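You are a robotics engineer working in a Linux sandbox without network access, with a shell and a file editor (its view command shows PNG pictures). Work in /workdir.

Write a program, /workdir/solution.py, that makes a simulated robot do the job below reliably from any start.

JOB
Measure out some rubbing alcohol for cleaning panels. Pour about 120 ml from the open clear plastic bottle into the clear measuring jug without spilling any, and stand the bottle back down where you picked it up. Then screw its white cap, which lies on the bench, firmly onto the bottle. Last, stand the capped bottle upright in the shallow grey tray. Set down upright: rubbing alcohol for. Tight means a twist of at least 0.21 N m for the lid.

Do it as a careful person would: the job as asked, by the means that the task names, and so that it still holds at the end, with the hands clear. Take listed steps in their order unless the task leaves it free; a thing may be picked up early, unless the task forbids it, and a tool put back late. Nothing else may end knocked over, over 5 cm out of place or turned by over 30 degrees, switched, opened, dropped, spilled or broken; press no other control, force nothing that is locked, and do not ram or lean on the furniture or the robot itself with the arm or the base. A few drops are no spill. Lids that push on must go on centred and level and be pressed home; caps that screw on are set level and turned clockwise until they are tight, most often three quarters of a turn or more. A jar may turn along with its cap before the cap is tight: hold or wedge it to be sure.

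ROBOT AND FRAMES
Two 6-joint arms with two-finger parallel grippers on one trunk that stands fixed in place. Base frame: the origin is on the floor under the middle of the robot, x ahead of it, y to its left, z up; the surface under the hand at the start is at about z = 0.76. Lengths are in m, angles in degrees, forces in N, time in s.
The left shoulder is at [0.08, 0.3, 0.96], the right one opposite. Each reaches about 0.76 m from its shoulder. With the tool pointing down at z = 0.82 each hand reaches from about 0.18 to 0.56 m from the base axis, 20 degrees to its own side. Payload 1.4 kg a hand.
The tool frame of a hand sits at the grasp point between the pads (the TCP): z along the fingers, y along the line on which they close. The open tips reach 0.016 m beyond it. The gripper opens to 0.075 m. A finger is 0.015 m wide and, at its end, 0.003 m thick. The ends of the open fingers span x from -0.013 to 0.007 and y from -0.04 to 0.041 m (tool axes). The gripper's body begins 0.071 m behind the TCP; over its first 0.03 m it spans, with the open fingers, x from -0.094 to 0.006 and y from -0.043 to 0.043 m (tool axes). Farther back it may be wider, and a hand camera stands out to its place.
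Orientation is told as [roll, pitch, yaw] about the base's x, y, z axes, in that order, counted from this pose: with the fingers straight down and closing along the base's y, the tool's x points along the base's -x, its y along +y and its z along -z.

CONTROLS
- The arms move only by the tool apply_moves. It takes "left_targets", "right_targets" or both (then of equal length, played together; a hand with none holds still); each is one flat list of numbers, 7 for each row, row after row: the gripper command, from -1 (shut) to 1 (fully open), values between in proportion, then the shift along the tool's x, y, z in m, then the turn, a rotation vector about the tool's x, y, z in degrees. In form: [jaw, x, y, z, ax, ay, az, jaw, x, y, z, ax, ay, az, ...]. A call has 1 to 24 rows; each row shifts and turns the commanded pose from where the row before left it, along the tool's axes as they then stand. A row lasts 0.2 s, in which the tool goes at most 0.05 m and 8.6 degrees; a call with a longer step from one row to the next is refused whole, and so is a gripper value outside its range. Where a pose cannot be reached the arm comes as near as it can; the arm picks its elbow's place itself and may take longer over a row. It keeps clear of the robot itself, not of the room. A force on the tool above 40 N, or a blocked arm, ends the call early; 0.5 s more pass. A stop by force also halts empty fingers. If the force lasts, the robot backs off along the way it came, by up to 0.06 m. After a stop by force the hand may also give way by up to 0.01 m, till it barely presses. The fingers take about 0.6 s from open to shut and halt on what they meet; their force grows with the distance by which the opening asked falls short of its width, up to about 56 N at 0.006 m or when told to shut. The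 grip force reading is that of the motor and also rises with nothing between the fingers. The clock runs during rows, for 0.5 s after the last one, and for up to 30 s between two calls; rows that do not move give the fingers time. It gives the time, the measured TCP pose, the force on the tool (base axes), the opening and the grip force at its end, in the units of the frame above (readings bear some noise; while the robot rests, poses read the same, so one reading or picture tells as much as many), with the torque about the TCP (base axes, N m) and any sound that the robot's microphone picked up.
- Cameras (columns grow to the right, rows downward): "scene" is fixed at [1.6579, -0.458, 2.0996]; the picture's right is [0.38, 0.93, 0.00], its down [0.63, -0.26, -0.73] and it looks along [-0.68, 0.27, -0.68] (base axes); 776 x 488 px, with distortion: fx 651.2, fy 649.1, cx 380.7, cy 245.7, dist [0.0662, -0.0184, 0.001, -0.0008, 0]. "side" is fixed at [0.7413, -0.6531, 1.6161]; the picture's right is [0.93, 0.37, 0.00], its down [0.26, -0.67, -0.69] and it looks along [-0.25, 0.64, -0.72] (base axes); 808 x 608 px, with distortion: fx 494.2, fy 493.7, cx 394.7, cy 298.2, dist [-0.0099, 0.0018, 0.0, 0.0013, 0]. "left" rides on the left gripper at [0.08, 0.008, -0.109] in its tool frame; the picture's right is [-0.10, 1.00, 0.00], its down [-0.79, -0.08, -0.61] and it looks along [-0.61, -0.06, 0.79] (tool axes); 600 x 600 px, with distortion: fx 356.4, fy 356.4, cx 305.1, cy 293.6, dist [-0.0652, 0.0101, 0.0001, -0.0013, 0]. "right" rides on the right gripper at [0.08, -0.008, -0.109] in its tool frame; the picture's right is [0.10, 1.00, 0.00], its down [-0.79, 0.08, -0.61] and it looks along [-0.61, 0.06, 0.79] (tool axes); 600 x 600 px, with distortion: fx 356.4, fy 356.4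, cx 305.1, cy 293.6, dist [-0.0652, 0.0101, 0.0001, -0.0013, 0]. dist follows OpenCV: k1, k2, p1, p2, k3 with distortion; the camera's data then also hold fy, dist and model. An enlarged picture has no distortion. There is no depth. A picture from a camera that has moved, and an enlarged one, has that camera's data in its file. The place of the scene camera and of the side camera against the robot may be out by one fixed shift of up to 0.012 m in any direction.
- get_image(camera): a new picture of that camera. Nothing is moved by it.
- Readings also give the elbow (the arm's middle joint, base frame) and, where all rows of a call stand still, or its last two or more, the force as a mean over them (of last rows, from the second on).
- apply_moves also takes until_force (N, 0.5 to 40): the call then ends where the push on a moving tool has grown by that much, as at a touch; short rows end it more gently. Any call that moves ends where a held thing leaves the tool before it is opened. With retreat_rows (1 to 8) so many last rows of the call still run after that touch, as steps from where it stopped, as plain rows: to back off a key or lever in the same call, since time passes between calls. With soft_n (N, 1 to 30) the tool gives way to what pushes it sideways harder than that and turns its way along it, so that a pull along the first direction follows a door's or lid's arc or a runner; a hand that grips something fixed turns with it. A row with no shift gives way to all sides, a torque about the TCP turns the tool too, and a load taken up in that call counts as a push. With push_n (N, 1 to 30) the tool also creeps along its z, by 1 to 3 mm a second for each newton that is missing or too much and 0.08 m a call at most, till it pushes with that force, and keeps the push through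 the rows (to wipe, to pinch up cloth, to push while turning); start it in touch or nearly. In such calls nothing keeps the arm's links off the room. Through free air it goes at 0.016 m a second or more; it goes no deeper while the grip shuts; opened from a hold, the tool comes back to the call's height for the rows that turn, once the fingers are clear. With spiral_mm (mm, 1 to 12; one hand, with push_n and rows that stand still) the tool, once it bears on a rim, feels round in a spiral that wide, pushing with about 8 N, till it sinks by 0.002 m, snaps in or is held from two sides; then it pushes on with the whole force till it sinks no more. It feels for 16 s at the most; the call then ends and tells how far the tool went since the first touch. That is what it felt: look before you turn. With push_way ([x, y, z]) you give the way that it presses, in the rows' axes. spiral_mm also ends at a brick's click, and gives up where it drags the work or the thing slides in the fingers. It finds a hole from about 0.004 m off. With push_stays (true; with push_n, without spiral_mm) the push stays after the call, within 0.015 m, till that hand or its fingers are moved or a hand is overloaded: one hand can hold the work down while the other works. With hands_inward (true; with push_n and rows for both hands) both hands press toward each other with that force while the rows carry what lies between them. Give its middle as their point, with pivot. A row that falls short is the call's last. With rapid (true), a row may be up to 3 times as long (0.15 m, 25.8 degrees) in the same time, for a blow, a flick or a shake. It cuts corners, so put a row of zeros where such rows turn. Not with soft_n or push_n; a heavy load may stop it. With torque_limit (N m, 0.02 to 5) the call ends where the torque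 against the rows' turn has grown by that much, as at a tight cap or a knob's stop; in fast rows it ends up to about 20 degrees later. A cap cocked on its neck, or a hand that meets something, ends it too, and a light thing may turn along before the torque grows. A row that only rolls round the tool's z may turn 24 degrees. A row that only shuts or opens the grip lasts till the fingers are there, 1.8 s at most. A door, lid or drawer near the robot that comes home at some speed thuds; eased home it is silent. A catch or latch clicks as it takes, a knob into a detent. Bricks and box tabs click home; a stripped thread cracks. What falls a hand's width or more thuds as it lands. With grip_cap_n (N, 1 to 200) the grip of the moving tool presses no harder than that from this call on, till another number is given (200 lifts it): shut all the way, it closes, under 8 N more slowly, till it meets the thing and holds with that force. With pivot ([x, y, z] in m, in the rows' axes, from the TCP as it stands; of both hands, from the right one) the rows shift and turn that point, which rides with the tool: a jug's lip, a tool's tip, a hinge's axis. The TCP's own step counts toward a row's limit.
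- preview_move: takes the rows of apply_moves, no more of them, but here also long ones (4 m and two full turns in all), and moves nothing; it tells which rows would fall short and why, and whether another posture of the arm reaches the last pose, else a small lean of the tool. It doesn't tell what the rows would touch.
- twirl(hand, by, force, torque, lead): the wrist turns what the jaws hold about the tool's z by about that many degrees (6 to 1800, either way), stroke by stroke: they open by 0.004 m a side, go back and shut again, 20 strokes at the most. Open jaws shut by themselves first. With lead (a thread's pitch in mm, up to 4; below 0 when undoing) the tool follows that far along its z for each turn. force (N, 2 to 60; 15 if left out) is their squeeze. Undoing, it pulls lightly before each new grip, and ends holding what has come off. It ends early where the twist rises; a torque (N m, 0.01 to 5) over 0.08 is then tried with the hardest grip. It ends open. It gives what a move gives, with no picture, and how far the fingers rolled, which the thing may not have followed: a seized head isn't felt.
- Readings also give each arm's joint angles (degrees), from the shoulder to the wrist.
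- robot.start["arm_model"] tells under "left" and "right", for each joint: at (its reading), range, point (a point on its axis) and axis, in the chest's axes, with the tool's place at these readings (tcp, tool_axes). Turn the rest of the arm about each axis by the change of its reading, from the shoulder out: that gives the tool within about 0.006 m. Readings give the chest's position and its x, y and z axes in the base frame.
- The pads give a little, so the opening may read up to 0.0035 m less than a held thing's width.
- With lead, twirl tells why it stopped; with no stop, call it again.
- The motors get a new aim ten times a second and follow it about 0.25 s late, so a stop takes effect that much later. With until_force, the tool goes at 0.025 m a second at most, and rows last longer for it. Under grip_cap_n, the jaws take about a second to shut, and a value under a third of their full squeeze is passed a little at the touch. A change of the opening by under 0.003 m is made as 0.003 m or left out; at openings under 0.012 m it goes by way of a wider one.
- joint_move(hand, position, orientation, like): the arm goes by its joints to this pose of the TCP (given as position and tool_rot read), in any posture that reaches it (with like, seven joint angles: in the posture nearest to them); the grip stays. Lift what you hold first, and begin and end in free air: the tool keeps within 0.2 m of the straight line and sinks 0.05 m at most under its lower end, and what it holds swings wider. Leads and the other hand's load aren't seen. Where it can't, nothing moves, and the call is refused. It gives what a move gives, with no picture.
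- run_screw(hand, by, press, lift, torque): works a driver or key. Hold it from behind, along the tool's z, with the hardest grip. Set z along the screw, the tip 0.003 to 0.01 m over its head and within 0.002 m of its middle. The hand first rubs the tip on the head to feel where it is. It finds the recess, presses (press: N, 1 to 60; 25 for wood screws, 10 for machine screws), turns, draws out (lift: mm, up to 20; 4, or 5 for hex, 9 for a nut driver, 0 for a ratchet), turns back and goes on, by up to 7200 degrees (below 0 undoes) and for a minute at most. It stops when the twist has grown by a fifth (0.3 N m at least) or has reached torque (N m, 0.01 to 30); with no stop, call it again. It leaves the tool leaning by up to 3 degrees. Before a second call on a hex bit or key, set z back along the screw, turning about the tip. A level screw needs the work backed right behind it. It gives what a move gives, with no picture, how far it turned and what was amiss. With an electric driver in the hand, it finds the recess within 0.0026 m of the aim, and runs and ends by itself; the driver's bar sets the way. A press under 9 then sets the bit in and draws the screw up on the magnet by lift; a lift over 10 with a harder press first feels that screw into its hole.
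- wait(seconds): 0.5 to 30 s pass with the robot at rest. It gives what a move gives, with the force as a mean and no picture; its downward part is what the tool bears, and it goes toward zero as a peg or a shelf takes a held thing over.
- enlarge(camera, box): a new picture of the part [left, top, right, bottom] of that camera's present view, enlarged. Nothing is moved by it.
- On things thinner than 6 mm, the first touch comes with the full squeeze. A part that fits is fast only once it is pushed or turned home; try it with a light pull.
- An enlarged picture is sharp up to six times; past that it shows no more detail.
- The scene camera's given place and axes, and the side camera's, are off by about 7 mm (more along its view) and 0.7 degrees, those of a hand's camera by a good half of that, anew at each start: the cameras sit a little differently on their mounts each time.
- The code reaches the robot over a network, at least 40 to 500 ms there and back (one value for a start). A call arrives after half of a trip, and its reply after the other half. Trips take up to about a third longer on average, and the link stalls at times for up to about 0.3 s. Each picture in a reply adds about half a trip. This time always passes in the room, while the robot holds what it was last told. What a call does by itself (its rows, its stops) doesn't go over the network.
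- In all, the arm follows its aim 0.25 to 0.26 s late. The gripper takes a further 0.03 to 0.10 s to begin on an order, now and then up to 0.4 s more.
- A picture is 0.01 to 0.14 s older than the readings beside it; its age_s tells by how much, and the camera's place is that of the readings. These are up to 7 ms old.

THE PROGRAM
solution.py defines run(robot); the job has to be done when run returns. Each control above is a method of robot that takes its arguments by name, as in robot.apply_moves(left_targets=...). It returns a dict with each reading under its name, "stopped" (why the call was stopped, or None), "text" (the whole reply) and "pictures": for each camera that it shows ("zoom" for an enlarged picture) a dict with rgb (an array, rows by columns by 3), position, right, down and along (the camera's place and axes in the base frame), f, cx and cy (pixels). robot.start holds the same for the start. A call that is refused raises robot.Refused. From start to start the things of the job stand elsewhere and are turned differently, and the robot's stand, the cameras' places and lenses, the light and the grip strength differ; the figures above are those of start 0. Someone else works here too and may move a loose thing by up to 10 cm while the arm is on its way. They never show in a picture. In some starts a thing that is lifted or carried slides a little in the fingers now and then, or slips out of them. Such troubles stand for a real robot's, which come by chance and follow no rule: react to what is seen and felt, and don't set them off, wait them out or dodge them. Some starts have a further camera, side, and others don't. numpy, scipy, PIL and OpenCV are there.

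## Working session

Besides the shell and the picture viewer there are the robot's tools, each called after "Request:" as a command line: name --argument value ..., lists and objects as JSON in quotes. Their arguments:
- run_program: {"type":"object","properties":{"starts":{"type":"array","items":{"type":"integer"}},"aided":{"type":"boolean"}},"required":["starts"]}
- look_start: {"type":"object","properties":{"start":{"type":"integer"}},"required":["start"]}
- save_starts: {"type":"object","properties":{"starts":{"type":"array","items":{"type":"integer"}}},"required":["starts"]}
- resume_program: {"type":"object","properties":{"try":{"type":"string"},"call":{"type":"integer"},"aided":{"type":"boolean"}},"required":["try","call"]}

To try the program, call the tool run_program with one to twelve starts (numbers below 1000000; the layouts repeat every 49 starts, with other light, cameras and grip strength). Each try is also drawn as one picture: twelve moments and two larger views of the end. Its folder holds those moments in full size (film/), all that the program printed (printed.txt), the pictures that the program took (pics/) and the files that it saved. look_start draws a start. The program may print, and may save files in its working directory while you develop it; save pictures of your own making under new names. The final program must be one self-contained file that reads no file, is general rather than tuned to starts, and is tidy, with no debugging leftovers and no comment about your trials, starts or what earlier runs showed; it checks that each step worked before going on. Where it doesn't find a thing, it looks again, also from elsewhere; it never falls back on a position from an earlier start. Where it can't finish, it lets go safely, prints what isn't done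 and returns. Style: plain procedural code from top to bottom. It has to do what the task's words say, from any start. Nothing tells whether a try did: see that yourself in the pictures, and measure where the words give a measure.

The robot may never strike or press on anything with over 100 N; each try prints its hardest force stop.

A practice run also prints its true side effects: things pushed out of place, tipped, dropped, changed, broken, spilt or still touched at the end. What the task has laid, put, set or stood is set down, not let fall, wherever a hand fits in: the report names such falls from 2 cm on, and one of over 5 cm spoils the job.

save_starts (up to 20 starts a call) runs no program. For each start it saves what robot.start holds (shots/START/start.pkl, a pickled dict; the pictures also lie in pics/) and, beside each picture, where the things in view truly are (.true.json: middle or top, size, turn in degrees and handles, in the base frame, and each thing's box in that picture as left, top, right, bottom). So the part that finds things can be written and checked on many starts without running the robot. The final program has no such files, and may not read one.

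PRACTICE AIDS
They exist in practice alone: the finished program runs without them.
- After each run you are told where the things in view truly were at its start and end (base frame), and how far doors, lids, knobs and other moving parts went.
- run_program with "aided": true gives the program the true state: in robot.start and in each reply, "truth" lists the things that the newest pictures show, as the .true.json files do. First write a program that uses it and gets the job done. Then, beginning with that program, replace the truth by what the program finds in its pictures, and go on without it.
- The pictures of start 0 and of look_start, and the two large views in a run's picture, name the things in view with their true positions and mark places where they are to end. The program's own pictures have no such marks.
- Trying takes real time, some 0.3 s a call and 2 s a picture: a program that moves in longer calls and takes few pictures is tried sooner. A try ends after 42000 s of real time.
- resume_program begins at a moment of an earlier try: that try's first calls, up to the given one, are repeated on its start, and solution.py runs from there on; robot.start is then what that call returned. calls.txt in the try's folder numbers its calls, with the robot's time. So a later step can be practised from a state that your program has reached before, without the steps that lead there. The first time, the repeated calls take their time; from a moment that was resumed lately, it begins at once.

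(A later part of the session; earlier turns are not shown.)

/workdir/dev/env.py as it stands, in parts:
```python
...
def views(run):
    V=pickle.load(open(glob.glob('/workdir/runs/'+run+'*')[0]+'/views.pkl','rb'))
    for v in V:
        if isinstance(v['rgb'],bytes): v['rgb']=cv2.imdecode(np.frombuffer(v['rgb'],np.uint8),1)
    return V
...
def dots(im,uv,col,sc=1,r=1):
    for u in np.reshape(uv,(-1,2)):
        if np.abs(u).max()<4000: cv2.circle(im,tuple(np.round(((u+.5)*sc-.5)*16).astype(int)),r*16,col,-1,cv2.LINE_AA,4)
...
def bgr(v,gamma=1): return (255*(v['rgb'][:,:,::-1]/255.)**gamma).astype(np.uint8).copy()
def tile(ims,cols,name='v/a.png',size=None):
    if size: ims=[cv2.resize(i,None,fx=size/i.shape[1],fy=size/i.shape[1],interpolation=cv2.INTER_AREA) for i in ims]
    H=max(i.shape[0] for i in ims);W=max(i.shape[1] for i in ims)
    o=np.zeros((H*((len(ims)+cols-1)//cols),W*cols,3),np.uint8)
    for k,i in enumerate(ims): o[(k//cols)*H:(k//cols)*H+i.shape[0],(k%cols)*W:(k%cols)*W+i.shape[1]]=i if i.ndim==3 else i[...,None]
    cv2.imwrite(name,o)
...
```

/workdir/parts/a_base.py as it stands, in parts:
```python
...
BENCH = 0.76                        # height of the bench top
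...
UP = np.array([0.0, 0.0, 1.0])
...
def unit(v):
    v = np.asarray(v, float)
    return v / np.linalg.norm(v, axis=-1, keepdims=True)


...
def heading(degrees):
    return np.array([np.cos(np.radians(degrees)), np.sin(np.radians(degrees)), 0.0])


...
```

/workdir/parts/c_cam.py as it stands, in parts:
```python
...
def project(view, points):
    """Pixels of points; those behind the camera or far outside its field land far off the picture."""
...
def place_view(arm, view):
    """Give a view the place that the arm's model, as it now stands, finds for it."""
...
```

```bash
cd /workdir
cat > dev/t_v.py <<'EOF'
exec(open('/workdir/dev/env.py').read())
V=views(sys.argv[1]); ims=[]
for v in V:
    im=bgr(v); c=cv2.findContours(v['free'],cv2.RETR_LIST,cv2.CHAIN_APPROX_NONE)[0]; cv2.drawContours(im,c,-1,(0,255,0),1); ims.append(im[::-1,::-1])
tile(ims,5,size=390); print([bool(v.get('levelled')) for v in V])
EOF
python3 dev/t_v.py 013_start40
```

```text
[True, True, True, True, False, True, True, True, True, True, False, True, True, True, False]
```

View /workdir/v/a.png

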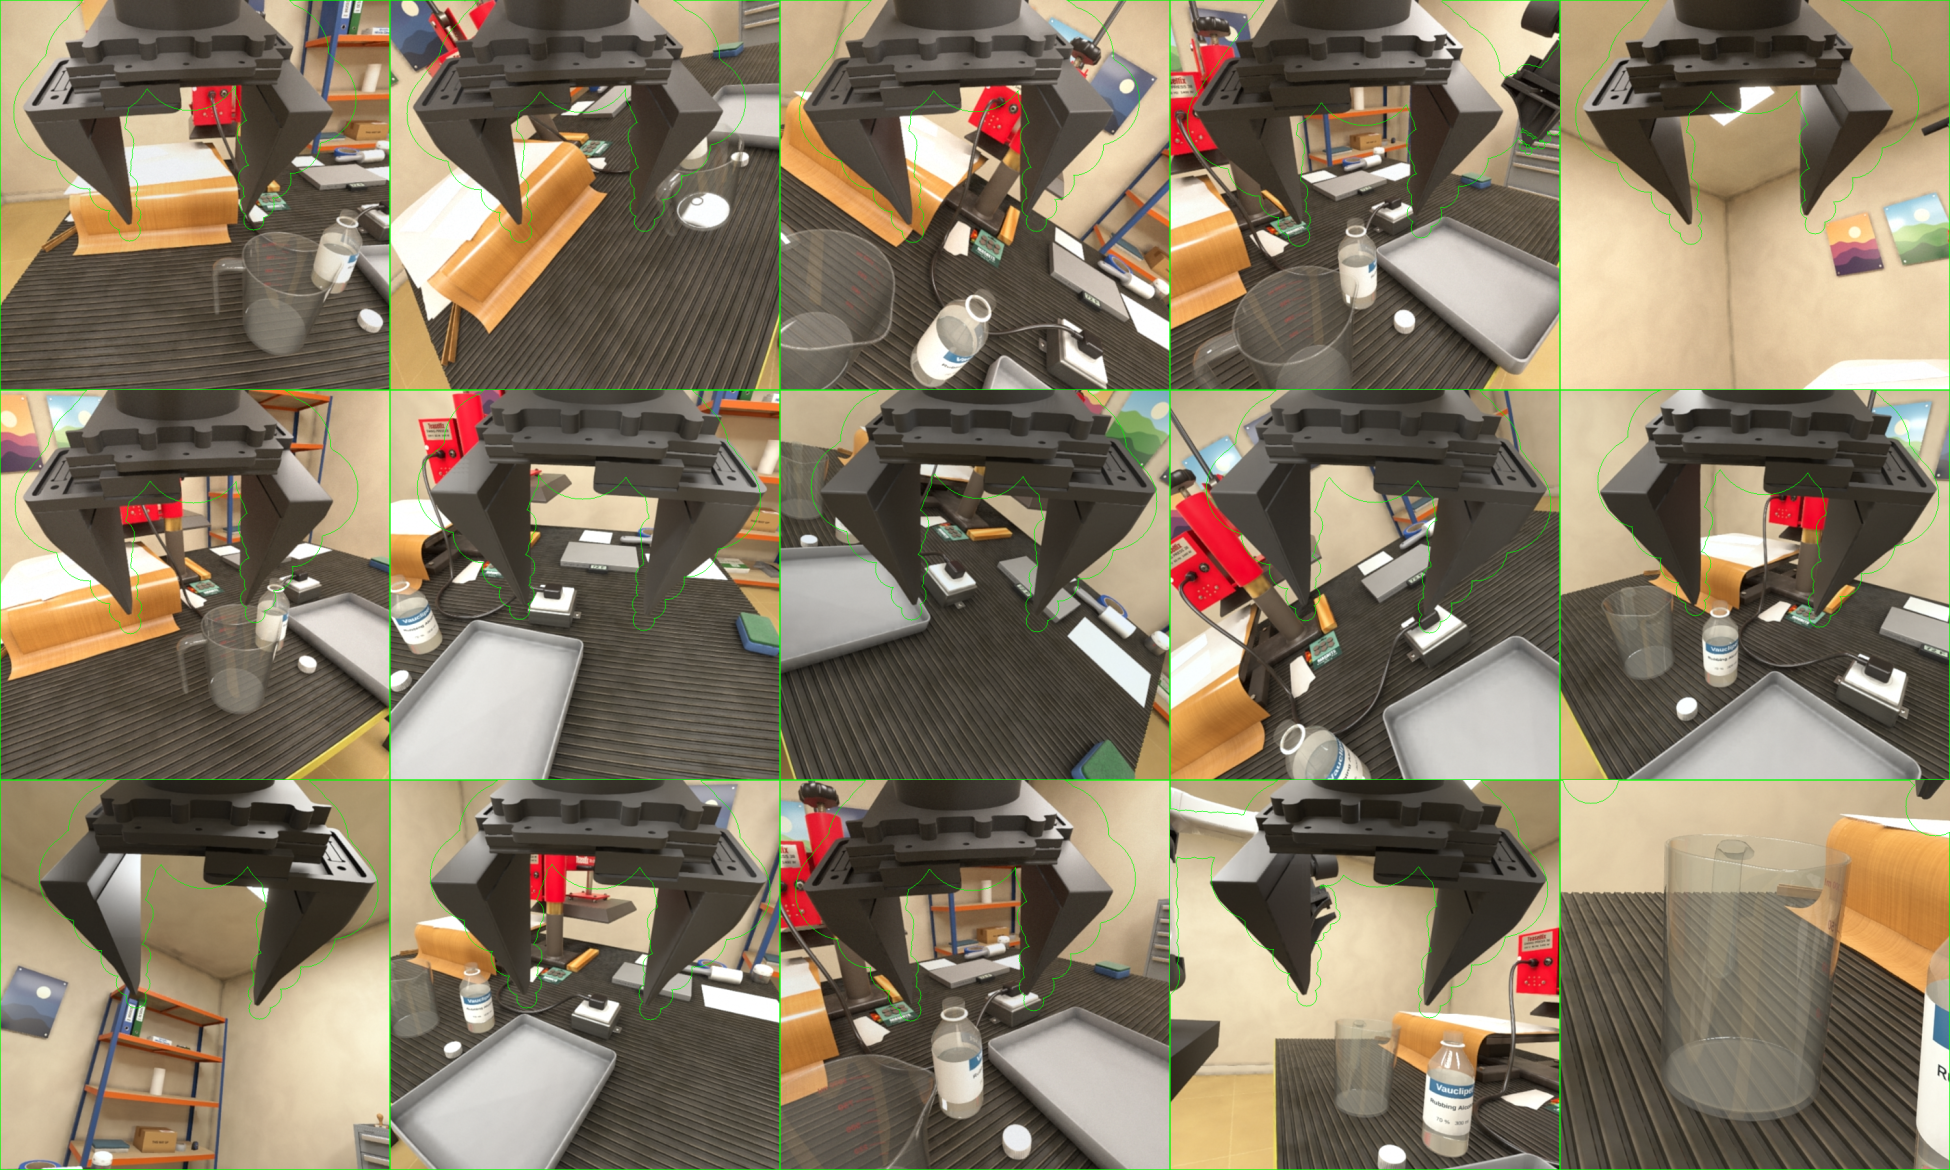

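```bash
cd /workdir && cat > parts/e_find.py <<'EOF'


# ---------------------------------------------------------------- finding things
# A round thing is known by its outline, a table of probes. Each probe compares the picture just
# inside and just outside of an edge. Its columns: height, radius, angle from the side that faces the
# camera (nan on a silhouette), side of the silhouette, slope of the wall, kind of edge, weight.

BRIGHT, DARK, VEIL, ANY = range(4)  # the inside is brighter, is darker, is seen through plastic, or just differs


def arc(z, radius, first, last, n, kind, weight=1.0):
    return [(z, radius, np.radians(a), 0, 0, kind, weight) for a in np.linspace(first, last, n)]


def flanks(z0, r0, z1, r1, n, kind, weight=1.0):
    return [(z, r, np.nan, side, (r1 - r0) / (z1 - z0), kind, weight)
            for z, r in np.linspace((z0, r0), (z1, r1), n) for side in (-1, 1)]


OUTLINES = {name: np.array(probes) for name, probes in {
    "cap": arc(0.0005, 0.016, -75, 75, 9, BRIGHT) + arc(0.0155, 0.0156, 105, 255, 9, BRIGHT)
    + flanks(0.003, 0.016, 0.013, 0.016, 3, BRIGHT),
    "bottle": flanks(0.038, 0.031, 0.092, 0.031, 8, BRIGHT) + arc(0.034, 0.031, -70, 70, 10, BRIGHT)
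    + arc(0.096, 0.031, 110, 250, 10, BRIGHT, 0.7) + arc(0.142, 0.0162, 0, 340, 18, BRIGHT, 0.5)
    + arc(0.142, 0.0128, 0, 340, 18, DARK, 0.3) + flanks(0.006, 0.031, 0.028, 0.031, 3, VEIL, 0.5),
    "jug": flanks(0.006, 0.0502, 0.138, 0.0598, 16, VEIL) + arc(0.145, 0.06, 100, 260, 16, VEIL)
    + arc(0.0, 0.0495, -75, 75, 12, VEIL) + arc(0.004, 0.048, 0, 350, 30, VEIL, 0.7),
}.items()}


def shade_at(view, pixels, blur):
    """Log colours at these pixels, blurred by so many pixels."""
    level = max(0, int(round(2 * np.log2(blur / 0.6))))
    shades = view.setdefault("shades", {})
    if level not in shades:
        shades[level] = cv2.GaussianBlur(np.log(view["rgb"].astype(np.float32) + 12), (0, 0), 0.6 * 2 ** (level / 2))
    return cv2.remap(shades[level], pixels.astype(np.float32), None, cv2.INTER_LINEAR, borderMode=cv2.BORDER_REPLICATE)


def seen_at(view, pixels):
    return cv2.remap(view["free"], pixels.astype(np.float32), None, cv2.INTER_NEAREST) > 0


def edge_votes(view, points, tangents, kinds, reach):
    """How well each edge shows (-1 to 1), and whether it is in sight. The inside lies left of the tangent."""
    inward = reach * unit(np.cross(view["C"] - points, tangents))
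    inner, outer = project(view, points + inward), project(view, points - inward)
    seen = seen_at(view, inner) & seen_at(view, outer)
    if not seen.any():
        return np.zeros(seen.shape), seen
    blur = 0.22 * np.median(np.linalg.norm(inner[seen] - outer[seen], axis=1))
    inside, outside = shade_at(view, inner, blur), shade_at(view, outer, blur)
    step = (inside - outside).mean(-1)
    veil = step * np.tanh((4.95 - outside.mean(-1)) / 0.15) / 0.25
    differs = np.linalg.norm(inside - outside, axis=-1)
    votes = np.choose(kinds, [step / (np.abs(step) + 0.35), -step / (np.abs(step) + 0.35),
                              1.6 * veil / (1 + veil * veil), differs / (differs + 0.3) - 0.2])
    return votes * seen, seen


def outline_votes(view, outline, bases, axes, reach):
    z, r, angle, side, slope, kind = outline.T[:6]
    to_camera = view["C"] - bases
    height = (to_camera * axes).sum(1, keepdims=True)
    away = np.linalg.norm(to_camera - height * axes, axis=1, keepdims=True)
    u = ((to_camera - height * axes) / away)[:, None]
    w = np.cross(axes[:, None], u)
    angle = np.where(side == 0, angle, side * np.arccos(np.clip((r + slope * (height - z)) / away, -1, 1)))[..., None]
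    out = np.cos(angle) * u + np.sin(angle) * w
    points = bases[:, None] + z[:, None] * axes[:, None] + r[:, None] * out
    tangents = np.where(side[:, None] == 0, np.cos(angle) * w - np.sin(angle) * u,
                        side[:, None] * (axes[:, None] + slope[:, None] * out))
    return edge_votes(view, points, tangents, kind.astype(int), reach)


def outline_score(views, outline, bases, axes, reach):
    """For each base point and axis, how well the outline shows in the views; and in how many views' worth."""
    axes, weights = np.broadcast_to(axes, bases.shape), outline[:, 6] / outline[:, 6].sum()
    votes, seen = np.sum([np.array(outline_votes(view, outline, bases, axes, reach)) @ weights for view in views], 0)
    return votes / (seen + 0.3), seen


def close_in(score, spans, reaches, samples=300):
    """The numbers, each within about its span of zero, that score best as the probes' reach narrows."""
    random = np.random.default_rng(0)
    best, spread = np.zeros(len(spans)), np.diag(np.square(spans) / 3)
    for reach in reaches:
        tried = np.vstack([best, random.multivariate_normal(best, spread, samples)])
        scores = score(tried, reach)
        top = tried[np.argsort(-scores)[:max(8, samples // 25)]]
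        best, spread = top[:4].mean(0), 1.2 * np.cov(top.T) + 0.06 * spread
    return best, scores.max()


def find_standing(views, name, near=None, within=0.0):
    """The foot of a round thing that stands on the bench, anywhere or near a place, and how well it shows."""
    outline = OUTLINES[name]
    if near is None:
        spots = np.mgrid[0.26:0.80:0.009, -0.66:0.62:0.009].reshape(2, -1).T
    else:
        spots = np.mgrid[-within:within + 0.001:0.006, -within:within + 0.001:0.006].reshape(2, -1).T + near[:2]
    spots = np.c_[spots, np.full(len(spots), BENCH)]
    scores = outline_score(views, outline[::2] if near is None else outline, spots, UP, 0.007)[0]
    found = []
    while len(found) < 3 and scores.max() > -1:
        spot = spots[scores.argmax()]
        scores[np.linalg.norm(spots - spot, axis=1) < 0.025] = -1
        shift, score = close_in(lambda x, reach: outline_score(views, outline, spot + x @ np.eye(2, 3), UP, reach)[0],
                                [0.009, 0.009], [0.004, 0.003, 0.002, 0.002], 100)
        found.append((spot + shift @ np.eye(2, 3), score))
    return max(found, key=lambda each: each[1])
EOF
sed -i 's/^def flanks(z0, r0, z1, r1, n, kind, weight=1.0):/&/' parts/e_find.py
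python3 - <<'EOF'
s=open('/workdir/parts/e_find.py').read()
s=s.replace("""for z, r in np.linspace((z0, r0), (z1, r1), n) for side in (-1, 1)]""","""for side in (-1, 1) for z, r in np.linspace((z0, r0), (z1, r1), n)]""")
open('/workdir/parts/e_find.py','w').write(s)
EOF
cat >> dev/env.py <<'EOF'
def load(run):
    d=glob.glob('/workdir/runs/'+run)[0]; V=views(run+'/../'+os.path.basename(d)+'/.') if 0 else pickle.load(open(d+'/views.pkl','rb'))
    (L,R),extra=pickle.load(open(d+'/state.pkl','rb')); L['other']=R; R['other']=L
    for v in V:
        if isinstance(v['rgb'],bytes): v['rgb']=cv2.imdecode(np.frombuffer(v['rgb'],np.uint8),1)
    return L,R,V,extra
def feet(T):
    f=lambda n:np.r_[T[n]['centre'][:2],BENCH]
    return {'bottle':f('rubb'),'cap':f('lid'),'jug':f('meas')-.016*heading(T['meas']['yaw']),'tray':f('tray')}
S13=[1,4,10,11,19,22,31,35,40,46,56,57]
def show_outline(im,v,outline,base,axis=UP,col=(0,255,0),sc=1):
    g=globals(); old=g['edge_votes']; got=[]
    g['edge_votes']=lambda view,points,t,k,r: got.append(points)
    outline_votes(v,outline,base[None],axis[None],.001); g['edge_votes']=old
    dots(im,project(v,got[0][0]),col,sc)
EOF
cat > dev/t_find.py <<'EOF'
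exec(open('/workdir/dev/env.py').read())
for s in S13:
    L,R,V,e=load(f'013_start{s}'); F=feet(e['truth'])
    W=[place_view(L if v['hand']=='left' else R,v) for v in V if v['tag'] in('cal','rest')]
    out=f'{s:3d}'
    for n in ('bottle','cap','jug'):
        t=time.time(); p,sc=find_standing(W,n); out+=f'  {n} {((p-F[n])[:2]*1000).round(1)} {sc:.2f} {time.time()-t:.1f}s'
    print(out,flush=True)
EOF
python3 dev/t_find.py
```

```text
  1  bottle [-3.5  0.3] 0.37 1.7s  cap [-3.6  0.4] 0.59 0.5s  jug [-3.4  0.3] 0.37 1.8s
  4  bottle [0.2 0.4] 0.43 1.5s  cap [0.1 0.3] 0.60 0.5s  jug [3.2 3.4] 0.43 1.7s
 10  bottle [-2.3  0.2] 0.40 1.5s  cap [-2.9 -0.6] 0.54 0.5s  jug [ 2.1 -2.9] 0.38 1.8s
 11  bottle [-14.1  11.5] 0.19 1.6s  cap [13.6 13.1] 0.21 0.5s  jug [13.6  8.9] 0.20 1.7s
 19  bottle [ 0.5 -5.9] 0.29 1.6s  cap [ 0.1 -6. ] 0.45 0.5s  jug [-0.9 -4.8] 0.30 1.7s
 22  bottle [5.9 2.6] 0.43 1.7s  cap [6.6 1.1] 0.50 0.5s  jug [8.4 0.4] 0.33 1.9s
 31  bottle [ 4.6 -0.8] 0.40 1.6s  cap [ 5.6 -2.8] 0.51 0.5s  jug [ 4.9 -2.5] 0.33 1.7s
 35  bottle [-4.1  3.2] 0.38 1.5s  cap [-2.5 -1. ] 0.51 0.5s  jug [ 1.7 -0.3] 0.42 1.7s
 40  bottle [1.7 3.2] 0.28 1.5s  cap [-0.1  1.4] 0.30 0.4s  jug [10. -3.] 0.28 1.7s
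 46  bottle [-1.4  2.3] 0.39 1.5s  cap [-0.9  0.9] 0.51 0.5s  jug [-167.2  123.1] 0.35 1.7s
 56  bottle [5.9 1.8] 0.39 1.5s  cap [6.3 2.7] 0.55 0.5s  jug [-234.2  -62.8] 0.34 1.7s
 57  bottle [-0.7 -0.8] 0.33 1.6s  cap [-6.2  4. ] 0.45 0.5s  jug [0.3 0.1] 0.36 1.9s
```

```bash
cd /workdir && ls && wc -l parts/*.py dev/*.py && cat dev/build.sh && cat parts/a_base.py
```

```text
dev
parts
pics
runs
shots
solution.py
start0
v
  195 parts/a_base.py
   78 parts/b_move.py
  139 parts/c_cam.py
   38 parts/d_room.py
  111 parts/e_find.py
   20 dev/cam.py
   45 dev/env.py
   49 dev/kin.py
   54 dev/mat.py
   18 dev/mont.py
   14 dev/montage.py
   10 dev/ov.py
   17 dev/reach.py
   17 dev/rect.py
   15 dev/t_bot.py
   19 dev/t_cal.py
    8 dev/t_find.py
   40 dev/t_fk.py
   30 dev/t_fk2.py
    9 dev/t_fr.py
   13 dev/t_geo.py
   11 dev/t_jug.py
   19 dev/t_jug2.py
   30 dev/t_jug3.py
   22 dev/t_mat.py
   37 dev/t_pour.py
   11 dev/t_sv.py
   33 dev/t_two.py
   16 dev/t_two2.py
    5 dev/t_v.py
   36 dev/t_vert.py
   15 dev/tools_dump.py
   21 dev/vw.py
   35 dev/x1.py
   28 dev/x2.py
   39 dev/x3.py
   15 dev/x4.py
   34 dev/x5.py
   33 dev/x6.py
   41 dev/x7.py
   22 dev/x8.py
   64 dev/x_common.py
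 1506 total
#!/bin/bash
cd /workdir; cat parts/*.py "$@" > solution.py
"""Pour 120 ml from the bottle into the jug, stand the bottle back, cap it, stand it in the tray."""
import cv2
import numpy as np
from scipy.optimize import least_squares, minimize
from scipy.spatial.transform import Rotation

# Lengths are in m, angles in degrees, volumes in ml.
BENCH = 0.76                        # height of the bench top
RIB = 0.0142                        # pitch of the mat's ribs, which run along y
UP = np.array([0.0, 0.0, 1.0])
TOOL_DOWN = np.diag([-1.0, 1.0, -1.0])
JOINTS = [0, 1, 3, 4, 5, 6]         # the six real joints among the seven that are read
JAW = 0.075                         # widest opening


class Unfinished(Exception):
    """A step could not be done."""


# ---------------------------------------------------------------- geometry

def unit(v):
    v = np.asarray(v, float)
    return v / np.linalg.norm(v, axis=-1, keepdims=True)


def spin(vector):
    """Rotation matrix of a rotation vector in radians."""
    return cv2.Rodrigues(np.asarray(vector, float))[0]


def spin_of(R):
    """Rotation vector, in radians, of a rotation matrix."""
    return Rotation.from_matrix(R).as_rotvec()


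def turn(axis, degrees):
    return spin(unit(axis) * np.radians(degrees))


def angle_between(a, b):
    return np.degrees(np.arccos(np.clip(unit(a) @ unit(b), -1, 1)))


def swing(a, b):
    """The least rotation that takes direction a to direction b."""
    axis = np.cross(unit(a), unit(b))
    return turn(axis, angle_between(a, b)) if np.linalg.norm(axis) > 1e-9 else np.eye(3)


def heading(degrees):
    return np.array([np.cos(np.radians(degrees)), np.sin(np.radians(degrees)), 0.0])


def bearing(v):
    return np.degrees(np.arctan2(v[1], v[0]))


def aim(azimuth, pitch, roll=0.0):
    """Tool axes with the fingers toward an azimuth, so many degrees below the level."""
    return turn(UP, azimuth) @ turn([0, 1, 0], pitch - 90) @ TOOL_DOWN @ turn(UP, roll)


def blend(a, b, step=0.02, step_angle=5.0):
    """Poses on the straight way from pose a (left out) to pose b."""
    w = spin_of(b[1] @ a[1].T)
    n = max(1, int(np.ceil(max(np.linalg.norm(b[0] - a[0]) / step, np.degrees(np.linalg.norm(w)) / step_angle))))
    return [(a[0] + (b[0] - a[0]) * k / n, spin(w * k / n) @ a[1]) for k in range(1, n + 1)]


# ---------------------------------------------------------------- arm model
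# The readings come from the motors, so each arm gets a model of its errors that is fitted to
# pictures of the mat. All poses below are true poses unless they are called "read".

# Likely sizes of: joint offsets, sag per N m, tilt of the arm's foot, error of the TCP at the
# start, and turn and shift of the camera on its mount.
ERROR_SIZES = np.r_[[1.0, 1.5, 2.0, 5.0, 3.0, 2.5], [0.08, 0.15, 0.6, 0.6],
                    np.radians([0.3, 1.0, 0.2]), [0.005] * 3, np.radians([0.4] * 3), [0.003] * 3]
LINK_WEIGHTS = np.array([12.0, 9.0, 4.0, 3.5, 6.0])


def read_pose(reply, hand):
    R = Rotation.from_euler("xyz", reply[hand + "_tool_rot"], degrees=True).as_matrix() @ TOOL_DOWN
    return np.array(reply[hand + "_position"]), R


def camera_axes(picture):
    return Rotation.from_matrix(np.c_[picture["right"], picture["down"], picture["along"]]).as_matrix()


def make_arm(robot, hand):
    model, chest = robot.start["arm_model"][hand], np.array(robot.start["chest position"])
    axes = unit(np.array(model["axis"])[JOINTS])
    arm = {"robot": robot, "hand": hand, "side": 1 if hand == "left" else -1, "jaw": 1.0,
           "home": np.array(model["at"])[JOINTS], "range": np.array(model["range"])[JOINTS],
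           "points": np.array(model["point"])[JOINTS] + chest, "axes": axes,
           "tcp": np.array(model["tcp"]) + chest,
           "tool": Rotation.from_matrix(np.array(model["tool_axes"]).T).as_matrix(),
           "levelled": [], "load": np.zeros((0, 4)), "reply": robot.start}
    p, R = read_pose(robot.start, hand)
    picture = robot.start["pictures"][hand]
    arm["mount_read"] = (R.T @ (picture["position"] - p), R.T @ camera_axes(picture))
    arm["lens"] = {key: picture[key] for key in ("f", "fy", "cx", "cy", "dist")}
    arm["width"] = len(picture["rgb"])
    set_errors(arm, np.zeros(len(ERROR_SIZES)))
    return arm


def chain(arm, q):
    """The TCP's pose, and the joints' points and axes, of a faultless arm."""
    R, t, points, axes = np.eye(3), np.zeros(3), [], []
    for point, axis, angle in zip(arm["points"], arm["axes"], np.radians(q - arm["home"])):
        points.append(R @ point + t)
        axes.append(R @ axis)
        R = R @ spin(axis * angle)
        t = points[-1] - R @ point
    return R @ arm["tcp"] + t, R @ arm["tool"], np.array(points), np.array(axes)


def sag_torques(arm, q):
    """Torque of the links' weight on joints 2 to 5."""
    p, R, points, axes = chain(arm, q)
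    middles = np.vstack([(points[1:4] + points[2:5]) / 2, points[5], p + R @ [-0.044, 0, -0.09]])
    levers = np.array([LINK_WEIGHTS[i - 1:] @ (middles[i - 1:] - points[i]) for i in range(1, 5)])
    return levers[:, 0] * axes[1:5, 1] - levers[:, 1] * axes[1:5, 0]


def joint_errors(arm, q):
    return arm["offsets"] + np.r_[0, arm["sag"] * sag_torques(arm, q), 0]


def set_errors(arm, x):
    e = x * ERROR_SIZES
    arm.update(errors=x, offsets=e[:6], sag=e[6:10], foot=spin(e[10:13]))
    arm["shift"] = arm["tcp"] + e[13:16] - arm["foot"] @ chain(arm, arm["home"] + joint_errors(arm, arm["home"]))[0]
    arm["mount"] = (arm["mount_read"][0] + e[19:22], spin(e[16:19]) @ arm["mount_read"][1])


def true_pose(arm, q):
    p, R = chain(arm, q + joint_errors(arm, q))[:2]
    return arm["foot"] @ p + arm["shift"], arm["foot"] @ R


def solve_chain(arm, p, R, q, offsets):
    """Joint readings that, with these offsets, bring the chain to a pose; and by how much they miss."""
    for _ in range(30):
        at, axes_now, points, axes = chain(arm, q + offsets)
        miss = np.r_[p - at, 0.2 * cv2.Rodrigues(R @ axes_now.T)[0][:, 0]]
        if miss @ miss < 1e-9:
            break
        J = np.r_[np.cross(axes, at - points).T, 0.2 * axes.T]
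        dq = np.degrees(J.T @ np.linalg.solve(J @ J.T + 2e-5 * np.eye(6), miss))
        moved = np.clip(q + dq * min(1, 30 / np.abs(dq).max()), arm["range"][:, 0], arm["range"][:, 1])
        if np.abs(moved - q).max() < 0.002:
            break
        q = moved
    return q, np.linalg.norm(miss)


def joints_for(arm, pose, q=None, spare=2.0):
    """Joint readings for a true pose, or None if it is out of reach."""
    q = arm["home"] if q is None else q
    p, R = arm["foot"].T @ (pose[0] - arm["shift"]), arm["foot"].T @ pose[1]
    for _ in range(2):
        q, miss = solve_chain(arm, p, R, q, joint_errors(arm, q))
        if miss > 0.004:
            return None
    room = min((q - arm["range"][:, 0]).min(), (arm["range"][:, 1] - q).min())
    return q if miss < 0.0003 and room >= spare and q[2] > 22 else None


def joints_now(arm):
    q = np.array(arm["reply"][arm["hand"] + "_joint angles"])[JOINTS]
    return solve_chain(arm, *read_pose(arm["reply"], arm["hand"]), q, 0)[0]


def pose_now(arm):
    return true_pose(arm, joints_now(arm))


def camera_at(arm, pose):
    return pose[0] + pose[1] @ arm["mount"][0], pose[1] @ arm["mount"][1]


def calibrate(arm):
    """Fit the arm's errors to all of its pictures that were levelled on the mat."""
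    def misfit(x):
        set_errors(arm, x)
        rows = [x]
        for q, height, axes in arm["levelled"]:
            C, A = camera_at(arm, true_pose(arm, q))
            r = np.r_[np.degrees(spin_of(axes @ A.T)) / 0.15, (height - C[2]) / 0.001]
            rows.append(r / (1 + r @ r / 16) ** 0.25)
        return np.concatenate(rows)
    set_errors(arm, least_squares(misfit, arm["errors"], max_nfev=12, diff_step=None, ftol=1e-3).x)
```

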